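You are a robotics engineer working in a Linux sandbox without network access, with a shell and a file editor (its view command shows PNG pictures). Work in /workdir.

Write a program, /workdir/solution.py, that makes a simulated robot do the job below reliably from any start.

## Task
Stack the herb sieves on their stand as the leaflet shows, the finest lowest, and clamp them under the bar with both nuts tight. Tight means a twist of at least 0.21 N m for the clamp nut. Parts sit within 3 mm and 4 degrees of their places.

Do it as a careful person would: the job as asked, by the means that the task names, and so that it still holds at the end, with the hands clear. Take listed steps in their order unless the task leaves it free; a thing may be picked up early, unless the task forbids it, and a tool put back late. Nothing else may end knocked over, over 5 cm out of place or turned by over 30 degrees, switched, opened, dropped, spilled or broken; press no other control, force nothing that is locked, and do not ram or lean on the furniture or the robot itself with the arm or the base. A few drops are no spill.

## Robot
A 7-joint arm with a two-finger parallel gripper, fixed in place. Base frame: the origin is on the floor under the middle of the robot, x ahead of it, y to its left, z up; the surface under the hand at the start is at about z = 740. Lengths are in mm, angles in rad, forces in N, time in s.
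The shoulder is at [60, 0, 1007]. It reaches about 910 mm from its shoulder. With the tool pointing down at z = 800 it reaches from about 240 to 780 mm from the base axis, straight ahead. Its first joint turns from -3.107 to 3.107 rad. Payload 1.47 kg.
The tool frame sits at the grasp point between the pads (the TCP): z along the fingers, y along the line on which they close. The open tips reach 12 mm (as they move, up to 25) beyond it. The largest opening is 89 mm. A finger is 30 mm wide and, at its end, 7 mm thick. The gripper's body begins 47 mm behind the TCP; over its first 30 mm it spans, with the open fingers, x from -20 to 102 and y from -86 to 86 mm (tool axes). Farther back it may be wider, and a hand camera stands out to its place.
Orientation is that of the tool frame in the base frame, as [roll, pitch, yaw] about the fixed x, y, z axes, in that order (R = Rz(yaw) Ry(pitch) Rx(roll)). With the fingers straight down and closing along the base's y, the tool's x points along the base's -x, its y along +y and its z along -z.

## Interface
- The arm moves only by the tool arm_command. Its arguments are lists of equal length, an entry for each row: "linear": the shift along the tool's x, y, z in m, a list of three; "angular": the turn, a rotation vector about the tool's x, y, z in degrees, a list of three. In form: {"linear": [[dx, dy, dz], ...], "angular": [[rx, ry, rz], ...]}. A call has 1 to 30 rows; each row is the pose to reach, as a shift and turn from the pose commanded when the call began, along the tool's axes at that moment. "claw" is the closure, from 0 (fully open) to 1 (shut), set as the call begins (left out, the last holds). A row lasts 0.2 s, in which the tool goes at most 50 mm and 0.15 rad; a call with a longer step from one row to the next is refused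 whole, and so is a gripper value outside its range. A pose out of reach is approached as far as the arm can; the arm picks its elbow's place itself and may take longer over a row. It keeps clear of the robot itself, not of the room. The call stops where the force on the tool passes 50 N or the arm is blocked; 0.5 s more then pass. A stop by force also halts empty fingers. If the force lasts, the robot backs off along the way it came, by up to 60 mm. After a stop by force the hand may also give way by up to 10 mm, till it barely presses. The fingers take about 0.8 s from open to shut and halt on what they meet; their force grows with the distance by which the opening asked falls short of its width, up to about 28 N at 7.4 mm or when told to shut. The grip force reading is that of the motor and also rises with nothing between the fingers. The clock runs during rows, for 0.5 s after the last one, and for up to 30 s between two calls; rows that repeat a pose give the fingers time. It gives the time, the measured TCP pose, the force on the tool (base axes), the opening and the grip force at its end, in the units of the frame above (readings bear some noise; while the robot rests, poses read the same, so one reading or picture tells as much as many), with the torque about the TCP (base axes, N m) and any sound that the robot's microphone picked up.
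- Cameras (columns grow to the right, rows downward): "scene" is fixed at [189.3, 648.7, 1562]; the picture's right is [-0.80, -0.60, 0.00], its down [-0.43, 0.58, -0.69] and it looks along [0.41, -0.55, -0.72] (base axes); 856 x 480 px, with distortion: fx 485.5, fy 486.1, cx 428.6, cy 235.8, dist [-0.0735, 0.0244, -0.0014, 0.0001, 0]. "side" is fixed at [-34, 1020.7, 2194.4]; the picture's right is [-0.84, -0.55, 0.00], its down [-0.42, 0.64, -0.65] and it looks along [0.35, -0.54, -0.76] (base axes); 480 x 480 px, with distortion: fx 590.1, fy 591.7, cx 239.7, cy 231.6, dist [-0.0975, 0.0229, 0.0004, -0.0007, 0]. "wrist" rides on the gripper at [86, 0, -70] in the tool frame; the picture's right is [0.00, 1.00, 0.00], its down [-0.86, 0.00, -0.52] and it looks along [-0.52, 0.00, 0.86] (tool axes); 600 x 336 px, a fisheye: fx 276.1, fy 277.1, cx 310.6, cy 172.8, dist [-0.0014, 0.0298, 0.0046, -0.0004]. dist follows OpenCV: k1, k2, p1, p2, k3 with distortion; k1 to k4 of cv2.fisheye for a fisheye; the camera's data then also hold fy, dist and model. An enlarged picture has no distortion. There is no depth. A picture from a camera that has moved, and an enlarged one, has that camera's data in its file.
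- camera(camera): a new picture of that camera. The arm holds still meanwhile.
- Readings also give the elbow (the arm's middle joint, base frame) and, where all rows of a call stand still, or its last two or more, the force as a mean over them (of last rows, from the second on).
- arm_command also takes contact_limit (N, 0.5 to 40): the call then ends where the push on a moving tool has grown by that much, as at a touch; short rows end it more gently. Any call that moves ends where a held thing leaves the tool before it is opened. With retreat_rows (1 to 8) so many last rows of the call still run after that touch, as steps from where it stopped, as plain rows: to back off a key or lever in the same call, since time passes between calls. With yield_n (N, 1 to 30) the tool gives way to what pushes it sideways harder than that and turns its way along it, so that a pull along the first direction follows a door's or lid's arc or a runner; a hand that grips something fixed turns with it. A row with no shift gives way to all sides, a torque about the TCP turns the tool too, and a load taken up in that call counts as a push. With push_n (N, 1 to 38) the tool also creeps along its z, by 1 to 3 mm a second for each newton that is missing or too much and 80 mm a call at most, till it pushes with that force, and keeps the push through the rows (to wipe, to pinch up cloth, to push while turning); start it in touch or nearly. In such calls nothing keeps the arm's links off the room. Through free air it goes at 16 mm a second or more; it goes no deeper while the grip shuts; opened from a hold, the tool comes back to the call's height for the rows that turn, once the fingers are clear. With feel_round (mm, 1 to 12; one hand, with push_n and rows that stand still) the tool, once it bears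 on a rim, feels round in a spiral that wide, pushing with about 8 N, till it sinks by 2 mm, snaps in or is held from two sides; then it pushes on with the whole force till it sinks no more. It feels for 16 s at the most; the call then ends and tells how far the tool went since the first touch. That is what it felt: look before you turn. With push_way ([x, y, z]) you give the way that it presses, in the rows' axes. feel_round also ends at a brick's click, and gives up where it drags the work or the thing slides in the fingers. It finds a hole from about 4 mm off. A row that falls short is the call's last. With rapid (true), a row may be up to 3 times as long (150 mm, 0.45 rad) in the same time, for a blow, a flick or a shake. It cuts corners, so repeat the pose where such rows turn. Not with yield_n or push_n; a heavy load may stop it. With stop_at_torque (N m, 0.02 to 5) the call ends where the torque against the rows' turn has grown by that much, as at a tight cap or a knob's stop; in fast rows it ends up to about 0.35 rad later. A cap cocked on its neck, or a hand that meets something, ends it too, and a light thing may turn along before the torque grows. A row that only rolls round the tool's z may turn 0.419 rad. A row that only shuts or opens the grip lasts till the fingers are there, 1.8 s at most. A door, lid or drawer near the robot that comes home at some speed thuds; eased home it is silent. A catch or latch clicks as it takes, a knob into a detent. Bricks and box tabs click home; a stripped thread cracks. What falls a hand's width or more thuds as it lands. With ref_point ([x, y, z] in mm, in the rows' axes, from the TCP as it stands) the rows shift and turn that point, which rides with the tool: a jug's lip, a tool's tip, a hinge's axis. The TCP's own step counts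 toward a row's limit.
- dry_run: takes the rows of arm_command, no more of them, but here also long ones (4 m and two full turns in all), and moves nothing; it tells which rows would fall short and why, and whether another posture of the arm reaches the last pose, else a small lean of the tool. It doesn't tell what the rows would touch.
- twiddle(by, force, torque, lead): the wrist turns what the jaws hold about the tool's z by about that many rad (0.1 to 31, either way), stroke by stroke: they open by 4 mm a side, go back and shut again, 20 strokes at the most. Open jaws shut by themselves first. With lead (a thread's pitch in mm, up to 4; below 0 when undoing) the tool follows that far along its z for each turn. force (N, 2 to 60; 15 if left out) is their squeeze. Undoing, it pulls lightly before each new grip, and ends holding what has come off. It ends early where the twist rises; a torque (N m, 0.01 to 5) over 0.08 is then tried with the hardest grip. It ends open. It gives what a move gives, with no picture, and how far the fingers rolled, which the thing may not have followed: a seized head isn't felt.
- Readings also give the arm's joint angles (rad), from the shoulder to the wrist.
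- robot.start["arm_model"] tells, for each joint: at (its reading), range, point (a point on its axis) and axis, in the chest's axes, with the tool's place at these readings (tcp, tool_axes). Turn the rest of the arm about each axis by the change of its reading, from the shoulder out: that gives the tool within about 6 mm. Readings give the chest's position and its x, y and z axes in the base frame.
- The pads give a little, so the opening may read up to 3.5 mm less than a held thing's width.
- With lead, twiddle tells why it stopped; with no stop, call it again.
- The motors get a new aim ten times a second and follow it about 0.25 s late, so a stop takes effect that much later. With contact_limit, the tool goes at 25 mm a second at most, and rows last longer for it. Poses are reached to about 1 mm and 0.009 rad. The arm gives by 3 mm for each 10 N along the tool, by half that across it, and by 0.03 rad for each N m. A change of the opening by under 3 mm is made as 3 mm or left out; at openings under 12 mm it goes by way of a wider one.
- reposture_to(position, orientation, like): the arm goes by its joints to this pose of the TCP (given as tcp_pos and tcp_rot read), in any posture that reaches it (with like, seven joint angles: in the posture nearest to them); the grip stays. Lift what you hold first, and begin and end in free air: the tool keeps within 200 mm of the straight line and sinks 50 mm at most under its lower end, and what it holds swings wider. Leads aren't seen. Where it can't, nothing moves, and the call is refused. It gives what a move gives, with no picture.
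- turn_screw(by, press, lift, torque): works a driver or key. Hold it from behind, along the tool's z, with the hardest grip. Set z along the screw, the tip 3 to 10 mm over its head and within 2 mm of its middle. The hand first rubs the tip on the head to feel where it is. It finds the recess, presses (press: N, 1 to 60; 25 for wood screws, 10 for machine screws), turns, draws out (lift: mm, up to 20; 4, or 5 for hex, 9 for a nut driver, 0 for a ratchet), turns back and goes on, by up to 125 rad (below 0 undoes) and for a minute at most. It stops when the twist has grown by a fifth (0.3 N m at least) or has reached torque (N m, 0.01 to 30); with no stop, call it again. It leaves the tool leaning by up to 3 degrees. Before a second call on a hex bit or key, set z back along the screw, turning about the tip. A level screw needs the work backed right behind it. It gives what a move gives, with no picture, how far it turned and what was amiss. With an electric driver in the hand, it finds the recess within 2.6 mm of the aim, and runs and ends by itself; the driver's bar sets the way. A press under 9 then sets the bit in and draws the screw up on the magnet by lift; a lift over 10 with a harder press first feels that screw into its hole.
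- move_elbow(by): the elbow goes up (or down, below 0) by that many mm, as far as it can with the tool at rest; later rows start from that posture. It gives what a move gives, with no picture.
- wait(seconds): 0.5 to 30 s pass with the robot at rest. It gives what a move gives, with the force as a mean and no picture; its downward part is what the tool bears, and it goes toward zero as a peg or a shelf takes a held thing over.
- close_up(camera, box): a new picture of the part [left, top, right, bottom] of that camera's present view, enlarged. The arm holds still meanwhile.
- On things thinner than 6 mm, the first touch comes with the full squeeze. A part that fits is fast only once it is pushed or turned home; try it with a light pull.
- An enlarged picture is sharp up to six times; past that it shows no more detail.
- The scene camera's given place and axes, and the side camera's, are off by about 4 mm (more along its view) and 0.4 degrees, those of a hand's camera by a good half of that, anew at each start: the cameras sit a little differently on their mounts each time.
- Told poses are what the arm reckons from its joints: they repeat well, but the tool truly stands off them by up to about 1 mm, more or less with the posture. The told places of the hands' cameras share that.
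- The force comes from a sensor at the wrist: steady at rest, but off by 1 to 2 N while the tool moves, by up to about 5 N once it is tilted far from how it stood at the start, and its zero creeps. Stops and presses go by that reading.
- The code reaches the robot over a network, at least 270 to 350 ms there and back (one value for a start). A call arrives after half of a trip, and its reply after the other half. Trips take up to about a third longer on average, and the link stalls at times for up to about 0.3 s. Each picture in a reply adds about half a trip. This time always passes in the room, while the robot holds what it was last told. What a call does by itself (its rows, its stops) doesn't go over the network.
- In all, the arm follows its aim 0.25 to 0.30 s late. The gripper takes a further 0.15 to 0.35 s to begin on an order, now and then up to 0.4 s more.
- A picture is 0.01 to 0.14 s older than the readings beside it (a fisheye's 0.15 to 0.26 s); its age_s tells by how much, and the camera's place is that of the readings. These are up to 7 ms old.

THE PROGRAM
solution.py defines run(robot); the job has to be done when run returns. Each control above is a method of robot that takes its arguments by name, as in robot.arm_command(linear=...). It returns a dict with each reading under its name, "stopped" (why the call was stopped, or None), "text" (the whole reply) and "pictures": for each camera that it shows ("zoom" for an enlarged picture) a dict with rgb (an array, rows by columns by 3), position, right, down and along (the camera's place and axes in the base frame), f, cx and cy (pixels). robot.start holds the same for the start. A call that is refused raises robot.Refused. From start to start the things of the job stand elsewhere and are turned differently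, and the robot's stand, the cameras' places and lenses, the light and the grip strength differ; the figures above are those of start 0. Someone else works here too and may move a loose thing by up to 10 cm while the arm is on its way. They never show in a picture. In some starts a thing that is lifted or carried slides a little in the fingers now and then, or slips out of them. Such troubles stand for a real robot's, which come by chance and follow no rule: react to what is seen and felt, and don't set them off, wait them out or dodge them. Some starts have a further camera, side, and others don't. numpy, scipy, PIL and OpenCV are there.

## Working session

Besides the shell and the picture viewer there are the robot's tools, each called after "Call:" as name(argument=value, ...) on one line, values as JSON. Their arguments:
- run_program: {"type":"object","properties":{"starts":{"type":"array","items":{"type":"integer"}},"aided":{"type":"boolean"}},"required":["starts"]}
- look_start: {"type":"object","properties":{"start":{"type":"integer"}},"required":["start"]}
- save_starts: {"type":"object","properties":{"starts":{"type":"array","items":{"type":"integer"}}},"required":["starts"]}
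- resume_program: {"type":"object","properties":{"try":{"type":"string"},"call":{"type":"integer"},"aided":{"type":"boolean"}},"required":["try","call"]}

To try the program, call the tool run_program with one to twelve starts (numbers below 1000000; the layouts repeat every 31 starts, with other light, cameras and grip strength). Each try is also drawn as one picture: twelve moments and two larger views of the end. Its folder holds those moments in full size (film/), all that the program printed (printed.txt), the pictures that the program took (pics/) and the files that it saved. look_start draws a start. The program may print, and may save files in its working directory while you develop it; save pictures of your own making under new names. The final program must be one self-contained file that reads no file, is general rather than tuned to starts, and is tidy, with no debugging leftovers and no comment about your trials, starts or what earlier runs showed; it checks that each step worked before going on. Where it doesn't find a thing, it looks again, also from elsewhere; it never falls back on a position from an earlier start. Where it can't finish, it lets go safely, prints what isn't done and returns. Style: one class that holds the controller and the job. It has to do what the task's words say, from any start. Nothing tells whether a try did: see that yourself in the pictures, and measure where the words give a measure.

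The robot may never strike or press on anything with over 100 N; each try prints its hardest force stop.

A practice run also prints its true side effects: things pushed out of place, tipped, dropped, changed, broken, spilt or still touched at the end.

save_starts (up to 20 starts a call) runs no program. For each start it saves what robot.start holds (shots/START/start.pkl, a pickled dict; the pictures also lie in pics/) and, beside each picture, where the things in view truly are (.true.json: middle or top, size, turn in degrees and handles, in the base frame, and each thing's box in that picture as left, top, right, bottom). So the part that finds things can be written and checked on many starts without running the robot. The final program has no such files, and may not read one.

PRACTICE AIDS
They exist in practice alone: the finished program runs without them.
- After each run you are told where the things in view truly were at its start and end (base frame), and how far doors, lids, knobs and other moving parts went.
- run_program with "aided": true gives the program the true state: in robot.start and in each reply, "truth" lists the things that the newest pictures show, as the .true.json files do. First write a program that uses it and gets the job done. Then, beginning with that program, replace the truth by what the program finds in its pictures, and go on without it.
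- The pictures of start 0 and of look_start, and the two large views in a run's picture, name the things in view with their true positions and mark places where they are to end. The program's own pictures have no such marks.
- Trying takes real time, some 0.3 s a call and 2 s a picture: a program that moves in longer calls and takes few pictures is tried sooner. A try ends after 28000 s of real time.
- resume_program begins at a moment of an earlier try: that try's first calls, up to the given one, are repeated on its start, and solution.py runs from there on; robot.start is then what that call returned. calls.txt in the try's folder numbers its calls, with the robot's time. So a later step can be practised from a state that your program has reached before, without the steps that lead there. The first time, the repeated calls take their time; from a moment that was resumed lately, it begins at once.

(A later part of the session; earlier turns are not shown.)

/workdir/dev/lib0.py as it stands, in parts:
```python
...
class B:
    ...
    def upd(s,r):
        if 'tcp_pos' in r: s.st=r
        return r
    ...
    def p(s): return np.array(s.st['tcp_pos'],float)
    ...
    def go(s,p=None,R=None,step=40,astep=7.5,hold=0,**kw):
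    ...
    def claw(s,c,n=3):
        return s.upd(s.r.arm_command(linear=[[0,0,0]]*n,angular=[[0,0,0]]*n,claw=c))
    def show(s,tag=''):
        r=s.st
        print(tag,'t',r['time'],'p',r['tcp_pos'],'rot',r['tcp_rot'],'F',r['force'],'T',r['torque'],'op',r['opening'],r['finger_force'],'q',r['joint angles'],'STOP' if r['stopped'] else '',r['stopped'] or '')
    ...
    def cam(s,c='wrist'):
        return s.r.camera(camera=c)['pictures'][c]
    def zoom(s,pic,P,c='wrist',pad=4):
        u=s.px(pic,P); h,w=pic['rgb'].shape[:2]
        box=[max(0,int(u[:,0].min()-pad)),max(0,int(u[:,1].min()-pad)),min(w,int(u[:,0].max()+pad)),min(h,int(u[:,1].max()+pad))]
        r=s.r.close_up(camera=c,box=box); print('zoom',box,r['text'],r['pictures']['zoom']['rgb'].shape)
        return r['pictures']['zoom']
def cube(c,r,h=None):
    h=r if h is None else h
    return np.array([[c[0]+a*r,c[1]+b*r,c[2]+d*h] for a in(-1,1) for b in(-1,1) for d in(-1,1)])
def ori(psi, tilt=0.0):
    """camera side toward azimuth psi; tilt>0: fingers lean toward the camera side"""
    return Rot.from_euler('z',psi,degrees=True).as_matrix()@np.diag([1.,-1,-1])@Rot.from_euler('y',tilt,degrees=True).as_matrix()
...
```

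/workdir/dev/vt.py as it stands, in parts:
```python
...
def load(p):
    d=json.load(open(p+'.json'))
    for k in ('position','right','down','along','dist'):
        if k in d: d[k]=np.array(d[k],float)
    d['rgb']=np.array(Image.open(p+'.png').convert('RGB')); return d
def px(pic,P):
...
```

```bash
cd /workdir; sed -n '88,96p' runs/005_start8/calls.txt; cat >> dev/lib0.py <<'EOF'
_log=open('log.txt','w')
def print(*a):
    import builtins; builtins.print(*a,file=_log,flush=True)
def az(p): return np.degrees(np.arctan2(p[1],p[0]-60))
def near(a,ref,per=180): return ref+(a-ref+per/2)%per-per/2
EOF
cat > dev/e5.py <<'EOF'
def run(robot):
    b=B(robot)
    def fine(p,R):
        b.go(p,R); b.go(p,R)
    def tr(name,cam='scene'):
        r=robot.camera(camera=cam)
        return [t for t in r['truth'] if t['name']==name]
    def txt(r): print('   >>',{k:v for k,v in r.items() if k not in('truth','text','pictures','chest axes','chest position','elbow','joint angles')})
    S=np.array([578,-20.,0]); al=-84; ax=ori(al)[:,0]
    name='red sieve'; c=np.array(tr(name)[0]['centre'])
    b.go([500,-300,1010],ori(0))
    for k in range(3):
        R=ori(az(c)+85); y=R[:,1]; s=1 if y@(c-[60,0,756])>0 else -1
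        g=c-s*48.5*y
        b.go([g[0],g[1],840],R,claw=0.75); fine([g[0],g[1],840],R)
        for z in (825,810,795,781):
            b.go([g[0],g[1],z],R,step=15,contact_limit=6); b.show('down'); c2=np.array(tr(name,'wrist')[0]['centre']); print(c2)
        if np.linalg.norm(c2-c)<2: break
        c=c2; b.go(b.p+[0,0,60])
    b.claw(1.0,2); b.show('grip'); b.go(b.p+[0,0,40]); b.go([500,-300,1010],ori(0))
    R=ori(al); y=R[:,1]; g=S-s*48.5*y
    b.go([g[0],g[1],1010],R); fine([g[0],g[1],904+14],R); b.cam()
    b.go([g[0],g[1],900],R,step=2,contact_limit=5); b.show('placed'); b.claw(0.8,2); b.go(b.p+[0,0,50],R,step=15); print(tr(name,'wrist'))
    b.go([g[0],g[1],1010],R)
    c=np.array([645,170,756]); R=ori(az(c))
    b.go([c[0],c[1],1010],R,claw=0.5); fine([c[0],c[1],840],R)
    b.go([c[0],c[1],779],R,step=15,contact_limit=6); b.show('lid down'); b.cam(); b.claw(1.0,2); b.show('grip')
    b.go([c[0],c[1],1010],R); R=ori(al); b.go([S[0],S[1],1010],R); fine([S[0],S[1],928+14],R); b.cam()
    b.go([S[0],S[1],922],R,step=2,contact_limit=5); b.show('placed'); b.claw(0.6,2); b.go(b.p+[0,0,50],R,step=15); print(tr('sieve lid','wrist'))
    b.go([S[0],S[1],1010],R)
    t=tr('clamp bar')[0]; c=np.array(t['centre']); R=ori(near(t['yaw'],az(c)))
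    b.go([c[0],c[1],1010],R,claw=0.35); fine([c[0],c[1],860],R)
    b.go([c[0],c[1],768],R,step=15,contact_limit=6); b.show('bar down'); b.cam(); b.claw(1.0,2); b.show('grip')
    b.go([c[0],c[1],1010],R); R=ori(al); b.go([S[0],S[1],1010],R); fine([S[0],S[1],925+28+5],R); b.show('bar hover'); b.cam()
    b.go([S[0],S[1],920],R,step=2,contact_limit=6); b.show('bar placed'); print(tr('clamp bar','wrist'))
    b.claw(0.45,2); b.go(b.p+[0,0,60],R,step=15); print(tr('clamp bar','wrist'))
    b.go([S[0],S[1],1010],R)
    c=np.array([697,278,748.]); R=ori(az(c))
    b.go([600,200,1010],R,claw=0.4); fine([c[0],c[1],820],R)
    b.go([c[0],c[1],768],R,step=15,contact_limit=6); b.show('nut down'); b.cam(); b.claw(1.0,2); b.show('grip')
    b.go(b.p+[0,0,40]); b.go([600,200,1010],R); T=S-70*ax; R=ori(0); b.go([T[0],T[1],1010],R); fine([T[0],T[1],925+28+5],R); b.show('nut hover'); pic=b.cam(); b.zoom(pic,cube([T[0],T[1],930],20,15))
    b.go([T[0],T[1],940],R,step=1,contact_limit=4); b.show('nut touch'); print(tr('clamp nut','wrist'))
    for k in range(3):
        r=b.upd(robot.twiddle(by=6.28,lead=1.25,torque=0.3)); txt(r); print(tr('clamp nut','wrist'))
EOF
cat dev/lib0.py dev/e5.py > solution.py
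```

```text
88 146.4 s arm_command
89 148.1 s arm_command
90 148.5 s camera
91 149.0 s camera
92 149.5 s camera
93 151.2 s arm_command
94 155.5 s arm_command
95 158.1 s arm_command
96 159.2 s arm_command
```

Call:
resume_program(try="runs/005_start8", call=93, aided=true)

```text
start 8: the program ran to its end; ended at 387 s after 92 calls; force stops 0; side effects: none; picture: runs/007_start8/film.png
truly, at the start (base frame, mm): sieve stand middle [578.0, -20.0, 832.0], turned -84.0 degrees; catch pan middle [392.0, -528.0, 756.0], turned 28.0 degrees; blue sieve middle [446.0, 206.0, 756.0], turned 33.0 degrees; green sieve middle [435.0, -278.0, 756.0], turned 179.0 degrees; yellow sieve middle [673.0, -341.0, 756.0], turned -170.0 degrees; red sieve middle [593.0, -481.0, 756.0], turned 180.0 degrees; sieve lid middle [645.0, 170.0, 756.0], turned 56.0 degrees; clamp bar middle [716.0, -151.0, 747.0], turned -116.0 degrees; clamp nut middle [768.0, 147.0, 748.0], turned -133.0 degrees; clamp nut middle [697.0, 278.0, 748.0], turned 47.0 degrees
truly, at the end (base frame, mm): sieve stand middle [578.0, -20.0, 832.0], turned -84.0 degrees; catch pan middle [577.0, -20.0, 775.0], turned -78.0 degrees; blue sieve middle [578.0, -20.0, 801.0], turned 1.0 degrees; green sieve middle [579.0, -21.0, 827.0], turned 52.0 degrees; yellow sieve middle [578.0, -20.0, 853.0], turned 55.0 degrees; red sieve middle [631.0, -535.0, 756.0], turned 180.0 degrees; sieve lid middle [578.0, -20.0, 880.0], turned -50.0 degrees; clamp bar middle [578.0, -20.0, 881.0], turned 96.0 degrees; clamp nut middle [768.0, 147.0, 748.0], turned -133.0 degrees; clamp nut middle [570.0, 50.0, 927.0], turned 16.0 degrees; leaflet middle [893.0, -155.0, 873.0], turned -88.0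 degrees; lemon balm canister middle [935.0, 255.0, 811.0], turned -95.0 degrees
```

```bash
cd /workdir; sed -e 's/ q \[[^]]*\]//' -e "s/'size[^]]*\], //g" -e 's/; the commanded.*//' runs/007_start8/log.txt | cut -c1-520 | grep -v '^\[.*756\.\]' | awk 'NR<5||NR>11'; grep  '^\[.*756\.\]' runs/007_start8/log.txt | tr '\n' ' '; ls runs/007_start8/pics/*.png | xargs -n1 basename | tr '\n' ' '
```

```text
down t 160.8 p [559.8, -446.0, 824.6] rot [-3.138, 0.004, 0.748] F [-0.3, 0.0, 0.2] T [0.01, -0.04, 0.0] op 22.0 0.1  
down t 162.8 p [560.5, -445.2, 809.4] rot [-3.138, 0.004, 0.748] F [-0.4, 0.0, 0.3] T [0.0, -0.06, 0.0] op 22.0 0.1  
down t 164.9 p [559.8, -445.5, 796.0] rot [3.138, -0.007, 0.757] F [-0.3, 0.1, 0.2] T [0.0, -0.04, 0.0] op 22.0 0.1  
down t 167.0 p [560.3, -446.0, 780.9] rot [-3.138, 0.005, 0.749] F [-0.3, 0.2, 0.2] T [-0.03, -0.04, 0.0] op 22.0 0.0  
lid down t 211.9 p [644.8, 168.9, 778.2] rot [3.138, -0.002, 0.283] F [-0.3, 0.1, 0.2] T [-0.01, -0.04, 0.0] op 44.0 0.0  
grip t 214.3 p [644.9, 168.9, 778.7] rot [3.138, -0.003, 0.283] F [-0.4, 0.3, 0.2] T [-0.02, -0.06, 0.0] op 18.0 28.3  
placed t 226.1 p [577.8, -20.0, 922.3] rot [3.138, -0.002, -1.468] F [-0.3, 0.3, -1.1] T [-0.04, -0.04, 0.0] op 17.6 28.0  
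[{'name': 'sieve lid', 'centre': [578.0, -21.0, 880.0], 'yaw': -50.0, 'tilt': 0, 'foot_top_z': [864.0, 897.0]}]
bar down t 245.7 p [715.8, -151.5, 767.5] rot [3.138, 0.0, 1.117] F [-0.4, 0.0, -0.1] T [0.01, -0.06, 0.0] op 58.0 0.0  
grip t 248.6 p [715.9, -151.6, 767.6] rot [3.14, 0.0, 1.121] F [0.2, -0.3, -0.1] T [0.01, 0.0, 0.01] op 32.0 28.2  
bar hover t 258.2 p [578.3, -19.9, 957.9] rot [3.138, -0.004, -1.466] F [-0.3, 0.1, -1.8] T [-0.01, -0.03, 0.0] op 32.0 28.0  
bar placed t 263.5 p [577.7, -19.4, 920.5] rot [-3.14, 0.0, -1.468] F [-0.3, 0.1, 0.3] T [0.17, -0.01, 0.02] op 32.0 28.2  
[{'name': 'clamp bar', 'centre': [578.0, -21.0, 897.0], 'yaw': 96.0, 'tilt': 0, 'foot_top_z': [890.0, 905.0]}]
[{'name': 'clamp bar', 'centre': [578.0, -21.0, 897.0], 'yaw': 96.0, 'tilt': 1, 'foot_top_z': [889.0, 905.0]}]
nut down t 280.7 p [697.4, 278.2, 768.0] rot [3.14, 0.002, 0.412] F [0.0, -0.4, 0.2] T [0.07, 0.0, 0.0] op 53.6 0.1  
grip t 283.1 p [697.4, 278.1, 768.3] rot [3.14, 0.002, 0.412] F [-0.3, -0.2, 0.1] T [0.05, -0.04, 0.0] op 29.6 27.8  
nut hover t 292.1 p [570.1, 49.7, 957.2] rot [3.14, -0.005, 0.0] F [-0.4, -0.1, -0.9] T [0.02, -0.06, 0.0] op 29.6 28.5  
zoom [251, 163, 364, 276] 4.99 times; it has an f, cx and cy of its own (600, 600, 3)
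nut touch t 295.8 p [570.5, 50.0, 950.1] rot [-3.138, 0.002, 0.0] F [-0.4, -0.2, -0.2] T [0.03, -0.07, -0.01] op 29.1 27.5 STOP stopped in row 9: the force on the tool changed by as much as was asked
[{'name': 'clamp nut', 'centre': [768.0, 147.0, 748.0], 'yaw': -133.0, 'tilt': 0, 'foot_top_z': [740.0, 756.0]}, {'name': 'clamp nut', 'centre': [570.0, 50.0, 930.0], 'yaw': 20.0, 'tilt': 0, 'foot_top_z': [922.0, 938.0]}]
   >> {'stopped': None, 'time': 325.5, 'tcp_pos': [570.0, 49.7, 948.5], 'tcp_rot': [-3.135, 0.002, 0.002], 'force': [-0.2, -0.4, -0.5], 'mean force': [-0.12, -0.31, -0.46], 'torque': [0.06, -0.02, -0.01], 'opening': 44.4, 'finger_force': 0.1, 'fingers rolled': 6.283, 'strokes': 4}
[{'name': 'clamp nut', 'centre': [768.0, 147.0, 748.0], 'yaw': -133.0, 'tilt': 0, 'foot_top_z': [740.0, 756.0]}, {'name': 'clamp nut', 'centre': [570.0, 50.0, 929.0], 'yaw': 19.0, 'tilt': 0, 'foot_top_z': [921.0, 937.0]}]
   >> {'stopped': None, 'time': 355.9, 'tcp_pos': [569.8, 49.7, 947.2], 'tcp_rot': [-3.124, 0.0, 0.004], 'force': [-0.3, -0.4, -0.2], 'mean force': [-0.24, -0.33, -0.16], 'torque': [0.07, -0.03, -0.01], 'opening': 44.4, 'finger_force': 0.0, 'fingers rolled': 6.283, 'strokes': 4}
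[{'name': 'clamp nut', 'centre': [768.0, 147.0, 748.0], 'yaw': -133.0, 'tilt': 0, 'foot_top_z': [740.0, 756.0]}, {'name': 'clamp nut', 'centre': [570.0, 50.0, 928.0], 'yaw': 18.0, 'tilt': 0, 'foot_top_z': [920.0, 936.0]}]
   >> {'stopped': None, 'time': 386.3, 'tcp_pos': [569.8, 49.3, 945.5], 'tcp_rot': [-3.11, 0.002, 0.01], 'force': [-0.7, -0.6, -0.3], 'mean force': [-0.65, -0.67, -0.27], 'torque': [0.09, -0.09, -0.01], 'opening': 44.0, 'finger_force': 0.0, 'fingers rolled': 6.283, 'strokes': 4}
[{'name': 'clamp nut', 'centre': [768.0, 147.0, 748.0], 'yaw': -133.0, 'tilt': 0, 'foot_top_z': [740.0, 756.0]}, {'name': 'clamp nut', 'centre': [570.0, 50.0, 927.0], 'yaw': 16.0, 'tilt': 0, 'foot_top_z': [919.0, 935.0]}]
[ 631. -534.  756.] [ 631. -535.  756.] [ 631. -535.  756.] [ 631. -535.  756.] [ 631. -535.  756.] [ 631. -535.  756.] [ 631. -535.  756.] [ 631. -535.  756.] 117_scene.png 124_wrist.png 126_wrist.png 128_wrist.png 130_wrist.png 137_wrist.png 139_wrist.png 141_wrist.png 144_wrist.png 152_wrist.png 157_wrist.png 164_wrist.png 170_wrist.png 175_wrist.png 177_scene.png 183_wrist.png 189_wrist.png 192_wrist.png 195_wrist.png 202_wrist.png 209_wrist.png 211_zoom.png 213_wrist.png 216_wrist.png 219_wrist.png 222_wrist.png 
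```

```bash
cd /workdir; cat > /tmp/t.py <<'EOF'
import sys,pickle,glob; sys.path.insert(0,'/workdir/dev')
from vt import *
from scipy.spatial.transform import Rotation as Rot
def hand(w):
    tip=-30+np.sqrt(55**2-(w/2-9)**2)
    B=[(-16,16,w/2,w/2+8,tip-22,tip),(-16,16,w/2,w/2+15,tip-40,tip-16),(-12,12,w/2,w/2+22,tip-58,tip-36),(-12,12,0,w/2+44,-80,tip-50)]
    B+=[(a,b,-d,-c,e,f) for a,b,c,d,e,f in B]
    B+=[(-24,24,-52,52,-85,-47),(-40,40,-52,52,-150,-85),(-46,46,-46,46,-290,-150),(72,118,-18,18,-104,-58),(36,100,-10,10,-150,-95),(-66,-30,-24,24,-145,-88)]
    return np.array(B)
def draw(pic,p,R,w,n=99):
    im=pic['rgb'].copy()
    for b in hand(w)[:n]:
        C=np.array([[b[i],b[2+j],b[4+k]] for i in(0,1) for j in(0,1) for k in(0,1)])
        for i in range(8):
            for m in(1,2,4):
                if not i&m:
                    P=C[i]+np.linspace(0,1,8)[:,None]*(C[i|m]-C[i]); u=px(pic,P@R.T+p)
                    cv2.polylines(im,[np.round(u).astype(np.int32)],False,(255,0,255),1)
    return im
E=lambda r:Rot.from_euler('xyz',r).as_matrix()
A='/workdir/runs/004_start0/pics/'
def wr(n,w):
    pic=load(n); Rc=np.array([pic['right'],pic['down'],pic['along']]).T; M=np.array([[0,1,0],[-.8557,0,-.5174],[-.5174,0,.8557]]).T
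    R=Rc@M.T; return draw(pic,pic['position']-R@[86,0,-70],R,w,8)
r1=[draw(load(A+'030_zoom'),[399.6,199.9,900.1],E([3.14,-.002,1.045]),0)[:400,150:550],draw(load(A+'044_zoom'),[400,200.5,900],E([3.14,-.002,1.045]),89)[:400,150:550],draw(load(A+'027_zoom'),[400.6,200.1,900],E([-3.135,.003,-.522]),0)[:400,200:600],draw(load('/workdir/runs/003_start0/pics/012_zoom'),[519.3,-31.3,1060.5],E([3.136,.353,3.138]),89)[:400,250:650]]
r2=[wr(A+'002_wrist',89)[176:,100:520],wr('/workdir/runs/005_start8/pics/013_wrist',5)[176:,100:520],wr('/workdir/runs/005_start8/pics/177_wrist',32)[176:,100:520]]
r2=cv2.resize(np.hstack(r2),(1600,203))
Image.fromarray(np.vstack([np.hstack(r1),r2])).save('/tmp/a.png')
EOF
python3 /tmp/t.py
```

```text
(no output)
```

View /tmp/a.png

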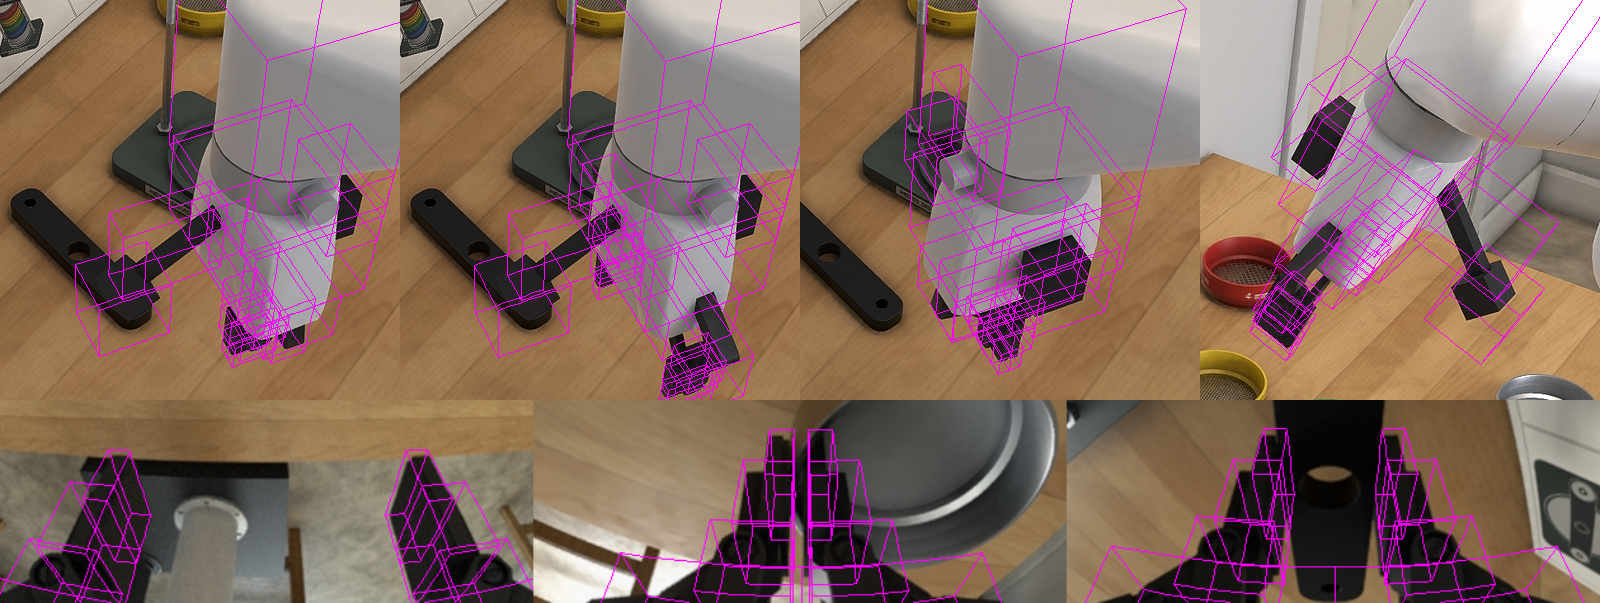

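```bash
cd /workdir; cat > dev/vis.py <<'EOF'
import itertools
import cv2
import numpy as np
from scipy.ndimage import gaussian_filter1d
from scipy.optimize import least_squares
from scipy.spatial.transform import Rotation

TABLE = 740.0

def pose(position=(0, 0, 0), turn=(0, 0, 0)):
    T = np.eye(4)
    T[:3, :3] = Rotation.from_rotvec(turn, degrees=True).as_matrix()
    T[:3, 3] = position
    return T

def moved(T, points):
    return np.asarray(points, float) @ T[:3, :3].T + T[:3, 3]

def circle(radius, z, side=1, x=0.0, count=72):
    a = np.arange(count) * 2 * np.pi / count
    c, s, o = np.cos(a), np.sin(a), np.zeros(count)
    return np.c_[x + radius * c, radius * s, z + o, side * c, side * s, o]

def sides(length, width, z, corner):
    rows = []
    for sign in (1, -1):
        rows += [(x, sign * width / 2, z, 0, sign, 0) for x in np.arange(corner - length / 2, length / 2 - corner, 4.0)]
        rows += [(sign * length / 2, y, z, sign, 0, 0) for y in np.arange(corner - width / 2, width / 2 - corner, 2.0)]
    return np.array(rows)

def finger_boxes(w):
    tip = np.sqrt(55 ** 2 - (w / 2 - 9) ** 2) - 30
    h = w / 2
    one = np.array([(-16, 16, h, h + 8, tip - 22, tip), (-16, 16, h, h + 15, tip - 40, tip - 16),
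                    (-12, 12, h, h + 28, tip - 58, tip - 38), (-12, 12, h, h + 44, -80, tip - 54)])
    return np.vstack([one, one[:, [0, 1, 3, 2, 4, 5]] * [1, 1, -1, -1, 1, 1]])

def project(view, points):
    c = (points - view['T'][:3, 3]) @ view['T'][:3, :3]
    k = view.get('dist')
    if view.get('model') == 'fisheye':
        r = np.hypot(c[..., 0], c[..., 1]) + 1e-9
        t = np.minimum(np.arctan2(r, c[..., 2]), 1.6)
        q = t * t
        g = t * (1 + q * (k[0] + q * (k[1] + q * (k[2] + q * k[3])))) / r
        x, y = c[..., 0] * g, c[..., 1] * g
    else:
        depth = np.maximum(c[..., 2], 1.0)
        x, y = c[..., 0] / depth, c[..., 1] / depth
        if k is not None:
            q = np.minimum(x * x + y * y, 2.0)
            g = 1 + q * (k[0] + q * (k[1] + q * k[4]))
            x, y = (x * g + 2 * k[2] * x * y + k[3] * (q + 2 * x * x), y * g + k[2] * (q + 2 * y * y) + 2 * k[3] * x * y)
    return np.stack([view['f'] * x + view['cx'], view.get('fy', view['f']) * y + view['cy']], -1)

def sample(image, uv):
    flat = np.clip(uv, -9, 9999).astype(np.float32).reshape(-1, uv.shape[-2], 2)
    out = cv2.remap(image, flat[..., 0], flat[..., 1], cv2.INTER_LINEAR)
    return out.reshape(uv.shape[:-1] + image.shape[2:])

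def make_view(pic, tool=None, opening=None, fix=np.eye(4)):
    view = dict(pic)
    told = np.eye(4)
    told[:3] = np.array([pic['right'], pic['down'], pic['along'], pic['position']], float).T
    view['told'] = told
    view['T'] = told @ fix
    rgb = view['rgb'] = pic['rgb'].astype(np.float32)
    hidden = np.zeros(rgb.shape[:2], np.uint8)
    hidden[[0, -1]] = hidden[:, [0, -1]] = 1
    if tool is not None:
        for b in finger_boxes(opening):
            grid = np.array(list(itertools.product(*[np.linspace(b[i], b[i + 1], 3) for i in (0, 2, 4)])))
            uv = np.clip(project(view, moved(tool, grid)), -5000, 5000)
            cv2.fillConvexPoly(hidden, cv2.convexHull(np.round(uv).astype(np.int32)), 1)
    if pic.get('model') == 'fisheye':
        rows, cols = np.indices(hidden.shape)
        hidden[np.hypot(cols - pic['cx'], rows - pic['cy']) > 1.05 * pic['f']] = 1
    view['seen'] = 1.0 - cv2.dilate(hidden, np.ones((5, 5), np.uint8)).astype(np.float32)
    return view

def edges(view, T, outline, reach):
    """nearest strong edge along each outline normal"""
    P, N = moved(T, outline[:, :3]), outline[:, 3:] @ T[:3, :3].T
    uv = project(view, P)
    tangent = project(view, P + 0.2 * np.cross(T[:3, 2], N)) - uv
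    tangent /= np.linalg.norm(tangent, axis=1)[:, None] + 1e-9
    normal = tangent[:, ::-1] * [1, -1]
    scale = ((project(view, P + 0.2 * N) - uv) * normal).sum(1) / 0.2
    normal *= np.sign(scale)[:, None]
    scale = np.abs(scale) + 1e-6
    span = np.maximum(reach * scale, 1.5)
    offsets = np.arange(-np.ceil(span.max()) - 3, np.ceil(span.max()) + 3.1, 0.5)
    line = uv[:, None] + offsets[:, None] * normal[:, None]
    colour = sum(sample(view['rgb'], line + k * tangent[:, None]) for k in (-1.5, -0.5, 0.5, 1.5)) / 4
    slope = gaussian_filter1d(colour, 1.6, axis=1, order=1) * 2
    grey = slope.mean(2, keepdims=True)
    strength = np.sqrt((grey[..., 0] ** 2 + 4 * ((slope - grey) ** 2).mean(2)))
    inside = np.abs(offsets) <= span[:, None]
    level = (colour.mean(2) * inside).sum(1) / inside.sum(1) + 15
    peak = (strength >= np.roll(strength, 1, 1)) & (strength > np.roll(strength, -1, 1)) & inside
    best = np.clip(np.argmax(peak * strength * (1 - 0.5 * (offsets / span[:, None]) ** 2), 1), 1, len(offsets) - 2)
    i = np.arange(len(P))
    a, b, c = strength[i, best - 1], strength[i, best], strength[i, best + 1]
    shift = offsets[best] + 0.25 * (a - c) / np.minimum(a - 2 * b + c, -1e-6)
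    seen = (sample(view['seen'], line) >= 0.99)[:, np.abs(offsets) <= 2].all(1)
    weight = np.clip((b / level - 0.008) / 0.03, 0, 1) * peak[i, best] * seen
    return dict(view=view, points=outline[:, :3], uv=uv + np.clip(shift, -99, 99)[:, None] * normal, normal=normal, weight=weight, seen=seen, scale=scale, shift=shift)

def misfit(found, T, camera=None):
    view = found['view'] if camera is None else dict(found['view'], T=camera)
    return ((project(view, moved(T, found['points'])) - found['uv']) * found['normal']).sum(1)
EOF
cat > /tmp/cal.py <<'EOF'
import sys,pickle,glob; sys.path.insert(0,'/workdir/dev')
from vis import *
from PIL import Image
np.set_printoptions(precision=2, suppress=True, linewidth=170)
def toolpose(rd):
    T=np.eye(4); T[:3,:3]=Rotation.from_euler('xyz',rd['tcp_rot']).as_matrix(); T[:3,3]=rd['tcp_pos']; return T
def outline(d):
    return np.vstack([sides(d[0],d[1],d[2],18),circle(d[3],d[5],-1),circle(d[4],d[5]),circle(d[7],185,1,d[6],16),circle(d[7],185,1,-d[6],16)])
d0=np.array([184,124,19,47.8,54.7,25,70,3.0])
for f in sorted(glob.glob('runs/006_start*/data.pkl')):
    D,st=pickle.load(open(f,'rb'))
    t=[t for d in D for t in d[3] if t['name']=='sieve stand'][0]
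    V=[make_view(d[2],toolpose(d[1]),d[1]['opening']) for d in D if d[0] in sys.argv[1].split(',')]
    x=np.r_[t['centre'][:2],t['yaw'],np.zeros(6),d0]
    ST=lambda x:pose([x[0],x[1],TABLE],[0,0,x[2]])
    for reach in (5,3,1.5,0.8,0.5,0.5):
        F=[]
        for v in V:
            v['T']=v['told']@pose(x[3:6],x[6:9]); o=outline(d0); o[:]=outline(d0)
            dd=x[9:]; n=len(sides(184,124,19,18))
            def O(dd):
                o=outline(np.r_[184,124,dd[2:]]); s=o[:n]; s[:,0]*=dd[0]/184; s[:,1]*=dd[1]/124; return o
            o=O(dd); e=edges(v,ST(x),o,reach)
            P=moved(ST(x),o[:,:3]); N=o[:,3:]@ST(x)[:3,:3].T; back=((v['T'][:3,3]-P)*N).sum(1)<0
            e['weight'][:n]*=back[:n]
            if reach>1: e['weight'][-32:]=0
            F.append(e)
        def res(x):
            o=O(x[9:]); r=[]
            for e in F:
                e['points']=o[:,:3]; r.append(misfit(e,ST(x),e['view']['told']@pose(x[3:6],x[6:9]))*e['weight'])
            k=0.1 if reach<1 else 30
            return np.r_[np.concatenate(r),x[3:6]/3,x[6:9]/0.3,(x[9:]-d0)*[30,30,k,k,k,k,k,k]]
        x=least_squares(res,x,loss='soft_l1',f_scale=0.3).x
    r=res(x); r=r[r!=0]
    print(f[5:16],'stand',x[:3]-np.r_[t['centre'][:2],t['yaw']],'cam',x[3:9],'dims',x[11:],'mad %.2f'%np.median(abs(r)))
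ims=[]
for e in F[:4]:
    im=e['view']['rgb'].astype(np.uint8).copy()
    for u,w in zip(e['uv'],e['weight']):
        if w>0.1: cv2.circle(im,tuple(np.round(u).astype(int)),1,(255,0,int(255*(1-w))),-1)
    ims.append(im[:,100:500] if im.shape[0]<400 else cv2.resize(im,(400,400)))
Image.fromarray(np.hstack(ims)).save('/tmp/a.png')
EOF
time python3 /tmp/cal.py standzoom; time python3 /tmp/cal.py stand
```

```text
006_start12 stand [ 1.3  -0.36 -1.08] cam [ 0.19  3.73 -2.02 -0.07 -0.77  0.83] dims [17.65 47.05 53.64 25.95 69.78  3.  ] mad 0.17
006_start14 stand [ 1.89 -1.28  0.25] cam [-1.85 -0.09  0.84  0.02 -0.09  0.05] dims [18.36 47.01 53.75 26.6  70.05  3.13] mad 0.26
006_start15 stand [-1.15  0.4   1.86] cam [-3.37  2.29 -0.46  0.02  1.26 -1.55] dims [16.88 47.09 53.6  25.19 69.67  3.03] mad 0.23
006_start16 stand [ 1.16 -2.04  6.55] cam [-10.26   0.81  -1.21   0.04   3.34  -5.12] dims [15.79 47.07 53.61 24.14 69.14  2.96] mad 0.34
006_start17 stand [ 1.21 -1.24  0.39] cam [-1.42  2.1  -4.19  0.1   0.04 -0.18] dims [17.25 47.07 53.67 25.61 69.86  3.21] mad 0.21
006_start19 stand [ 2.53  0.94 -0.95] cam [ 1.8  -0.75  0.28 -0.17 -0.61  0.78] dims [17.4  47.16 53.57 25.3  69.82  3.02] mad 0.21
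006_start2/ stand [-1.63  0.31 -0.46] cam [-0.69 -0.23 -2.4   0.02 -0.34 -0.  ] dims [16.69 46.97 53.65 25.17 69.67  3.33] mad 0.23
006_start5/ stand [-0.37 -1.9  -0.55] cam [ 0.15  0.69  3.72 -0.03 -0.04 -0.02] dims [17.06 47.07 53.69 25.73 69.8   3.31] mad 0.37
006_start7/ stand [-0.07 -1.79 -1.82] cam [ 1.78  0.44 -2.87  0.13 -0.78  1.41] dims [17.79 47.09 53.63 25.98 70.03  2.98] mad 0.26
006_start9/ stand [ 1.39  0.37 -0.3 ] cam [-0.4   0.67 -1.67  0.31  0.08  0.06] dims [17.71 47.09 53.8  25.92 69.56  3.36] mad 0.27
006_start12 stand [ 1.38 -0.34 -0.27] cam [-0.92  3.65 -1.61 -0.12 -0.26  0.11] dims [17.02 47.06 53.61 25.46 69.76  2.97] mad 0.16
006_start14 stand [ 1.87 -1.25  0.21] cam [-1.29 -0.56  0.51 -0.17 -0.08 -0.  ] dims [18.31 46.97 53.7  26.67 70.27  2.92] mad 0.18
006_start15 stand [-1.17  0.33 -0.05] cam [-0.41  2.2  -0.59 -0.07  0.35  0.03] dims [16.94 47.06 53.51 25.42 69.65  2.9 ] mad 0.14
006_start16 stand [ 1.13 -2.06  0.58] cam [-1.24  0.36 -3.06 -0.17  0.35 -0.04] dims [17.15 47.1  53.52 25.53 69.69  2.88] mad 0.23
006_start17 stand [ 1.21 -1.42  0.08] cam [-0.59  1.53 -4.16 -0.06 -0.06  0.06] dims [17.   47.05 53.51 25.72 69.62  2.88] mad 0.15
006_start19 stand [2.62 1.01 0.08] cam [ 0.76 -1.66  1.18 -0.34 -0.07 -0.11] dims [16.23 47.14 53.3  24.68 68.32  2.79] mad 0.12
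006_start2/ stand [-1.7   0.15 -0.45] cam [-0.15 -0.25 -3.97 -0.21 -0.33 -0.06] dims [18.08 46.94 53.87 26.16 69.97  3.22] mad 0.18
006_start5/ stand [-0.55 -2.02 -0.65] cam [ 0.04  0.66  3.2  -0.16  0.07  0.03] dims [17.69 47.07 53.93 25.52 70.18  3.01] mad 0.19
006_start7/ stand [ 0.22 -1.82 -0.51] cam [-0.33  0.54 -2.55  0.12 -0.    0.32] dims [17.32 47.12 53.5  25.79 69.88  2.92] mad 0.16
006_start9/ stand [ 1.45  0.25 -0.2 ] cam [-0.72  0.11 -1.82  0.14  0.24 -0.03] dims [17.53 47.12 53.62 25.76 69.97  3.13] mad 0.15
real	0m6.657s
user	0m12.438s
sys	0m0.147s

real	0m5.767s
user	0m11.062s
sys	0m0.072s
```

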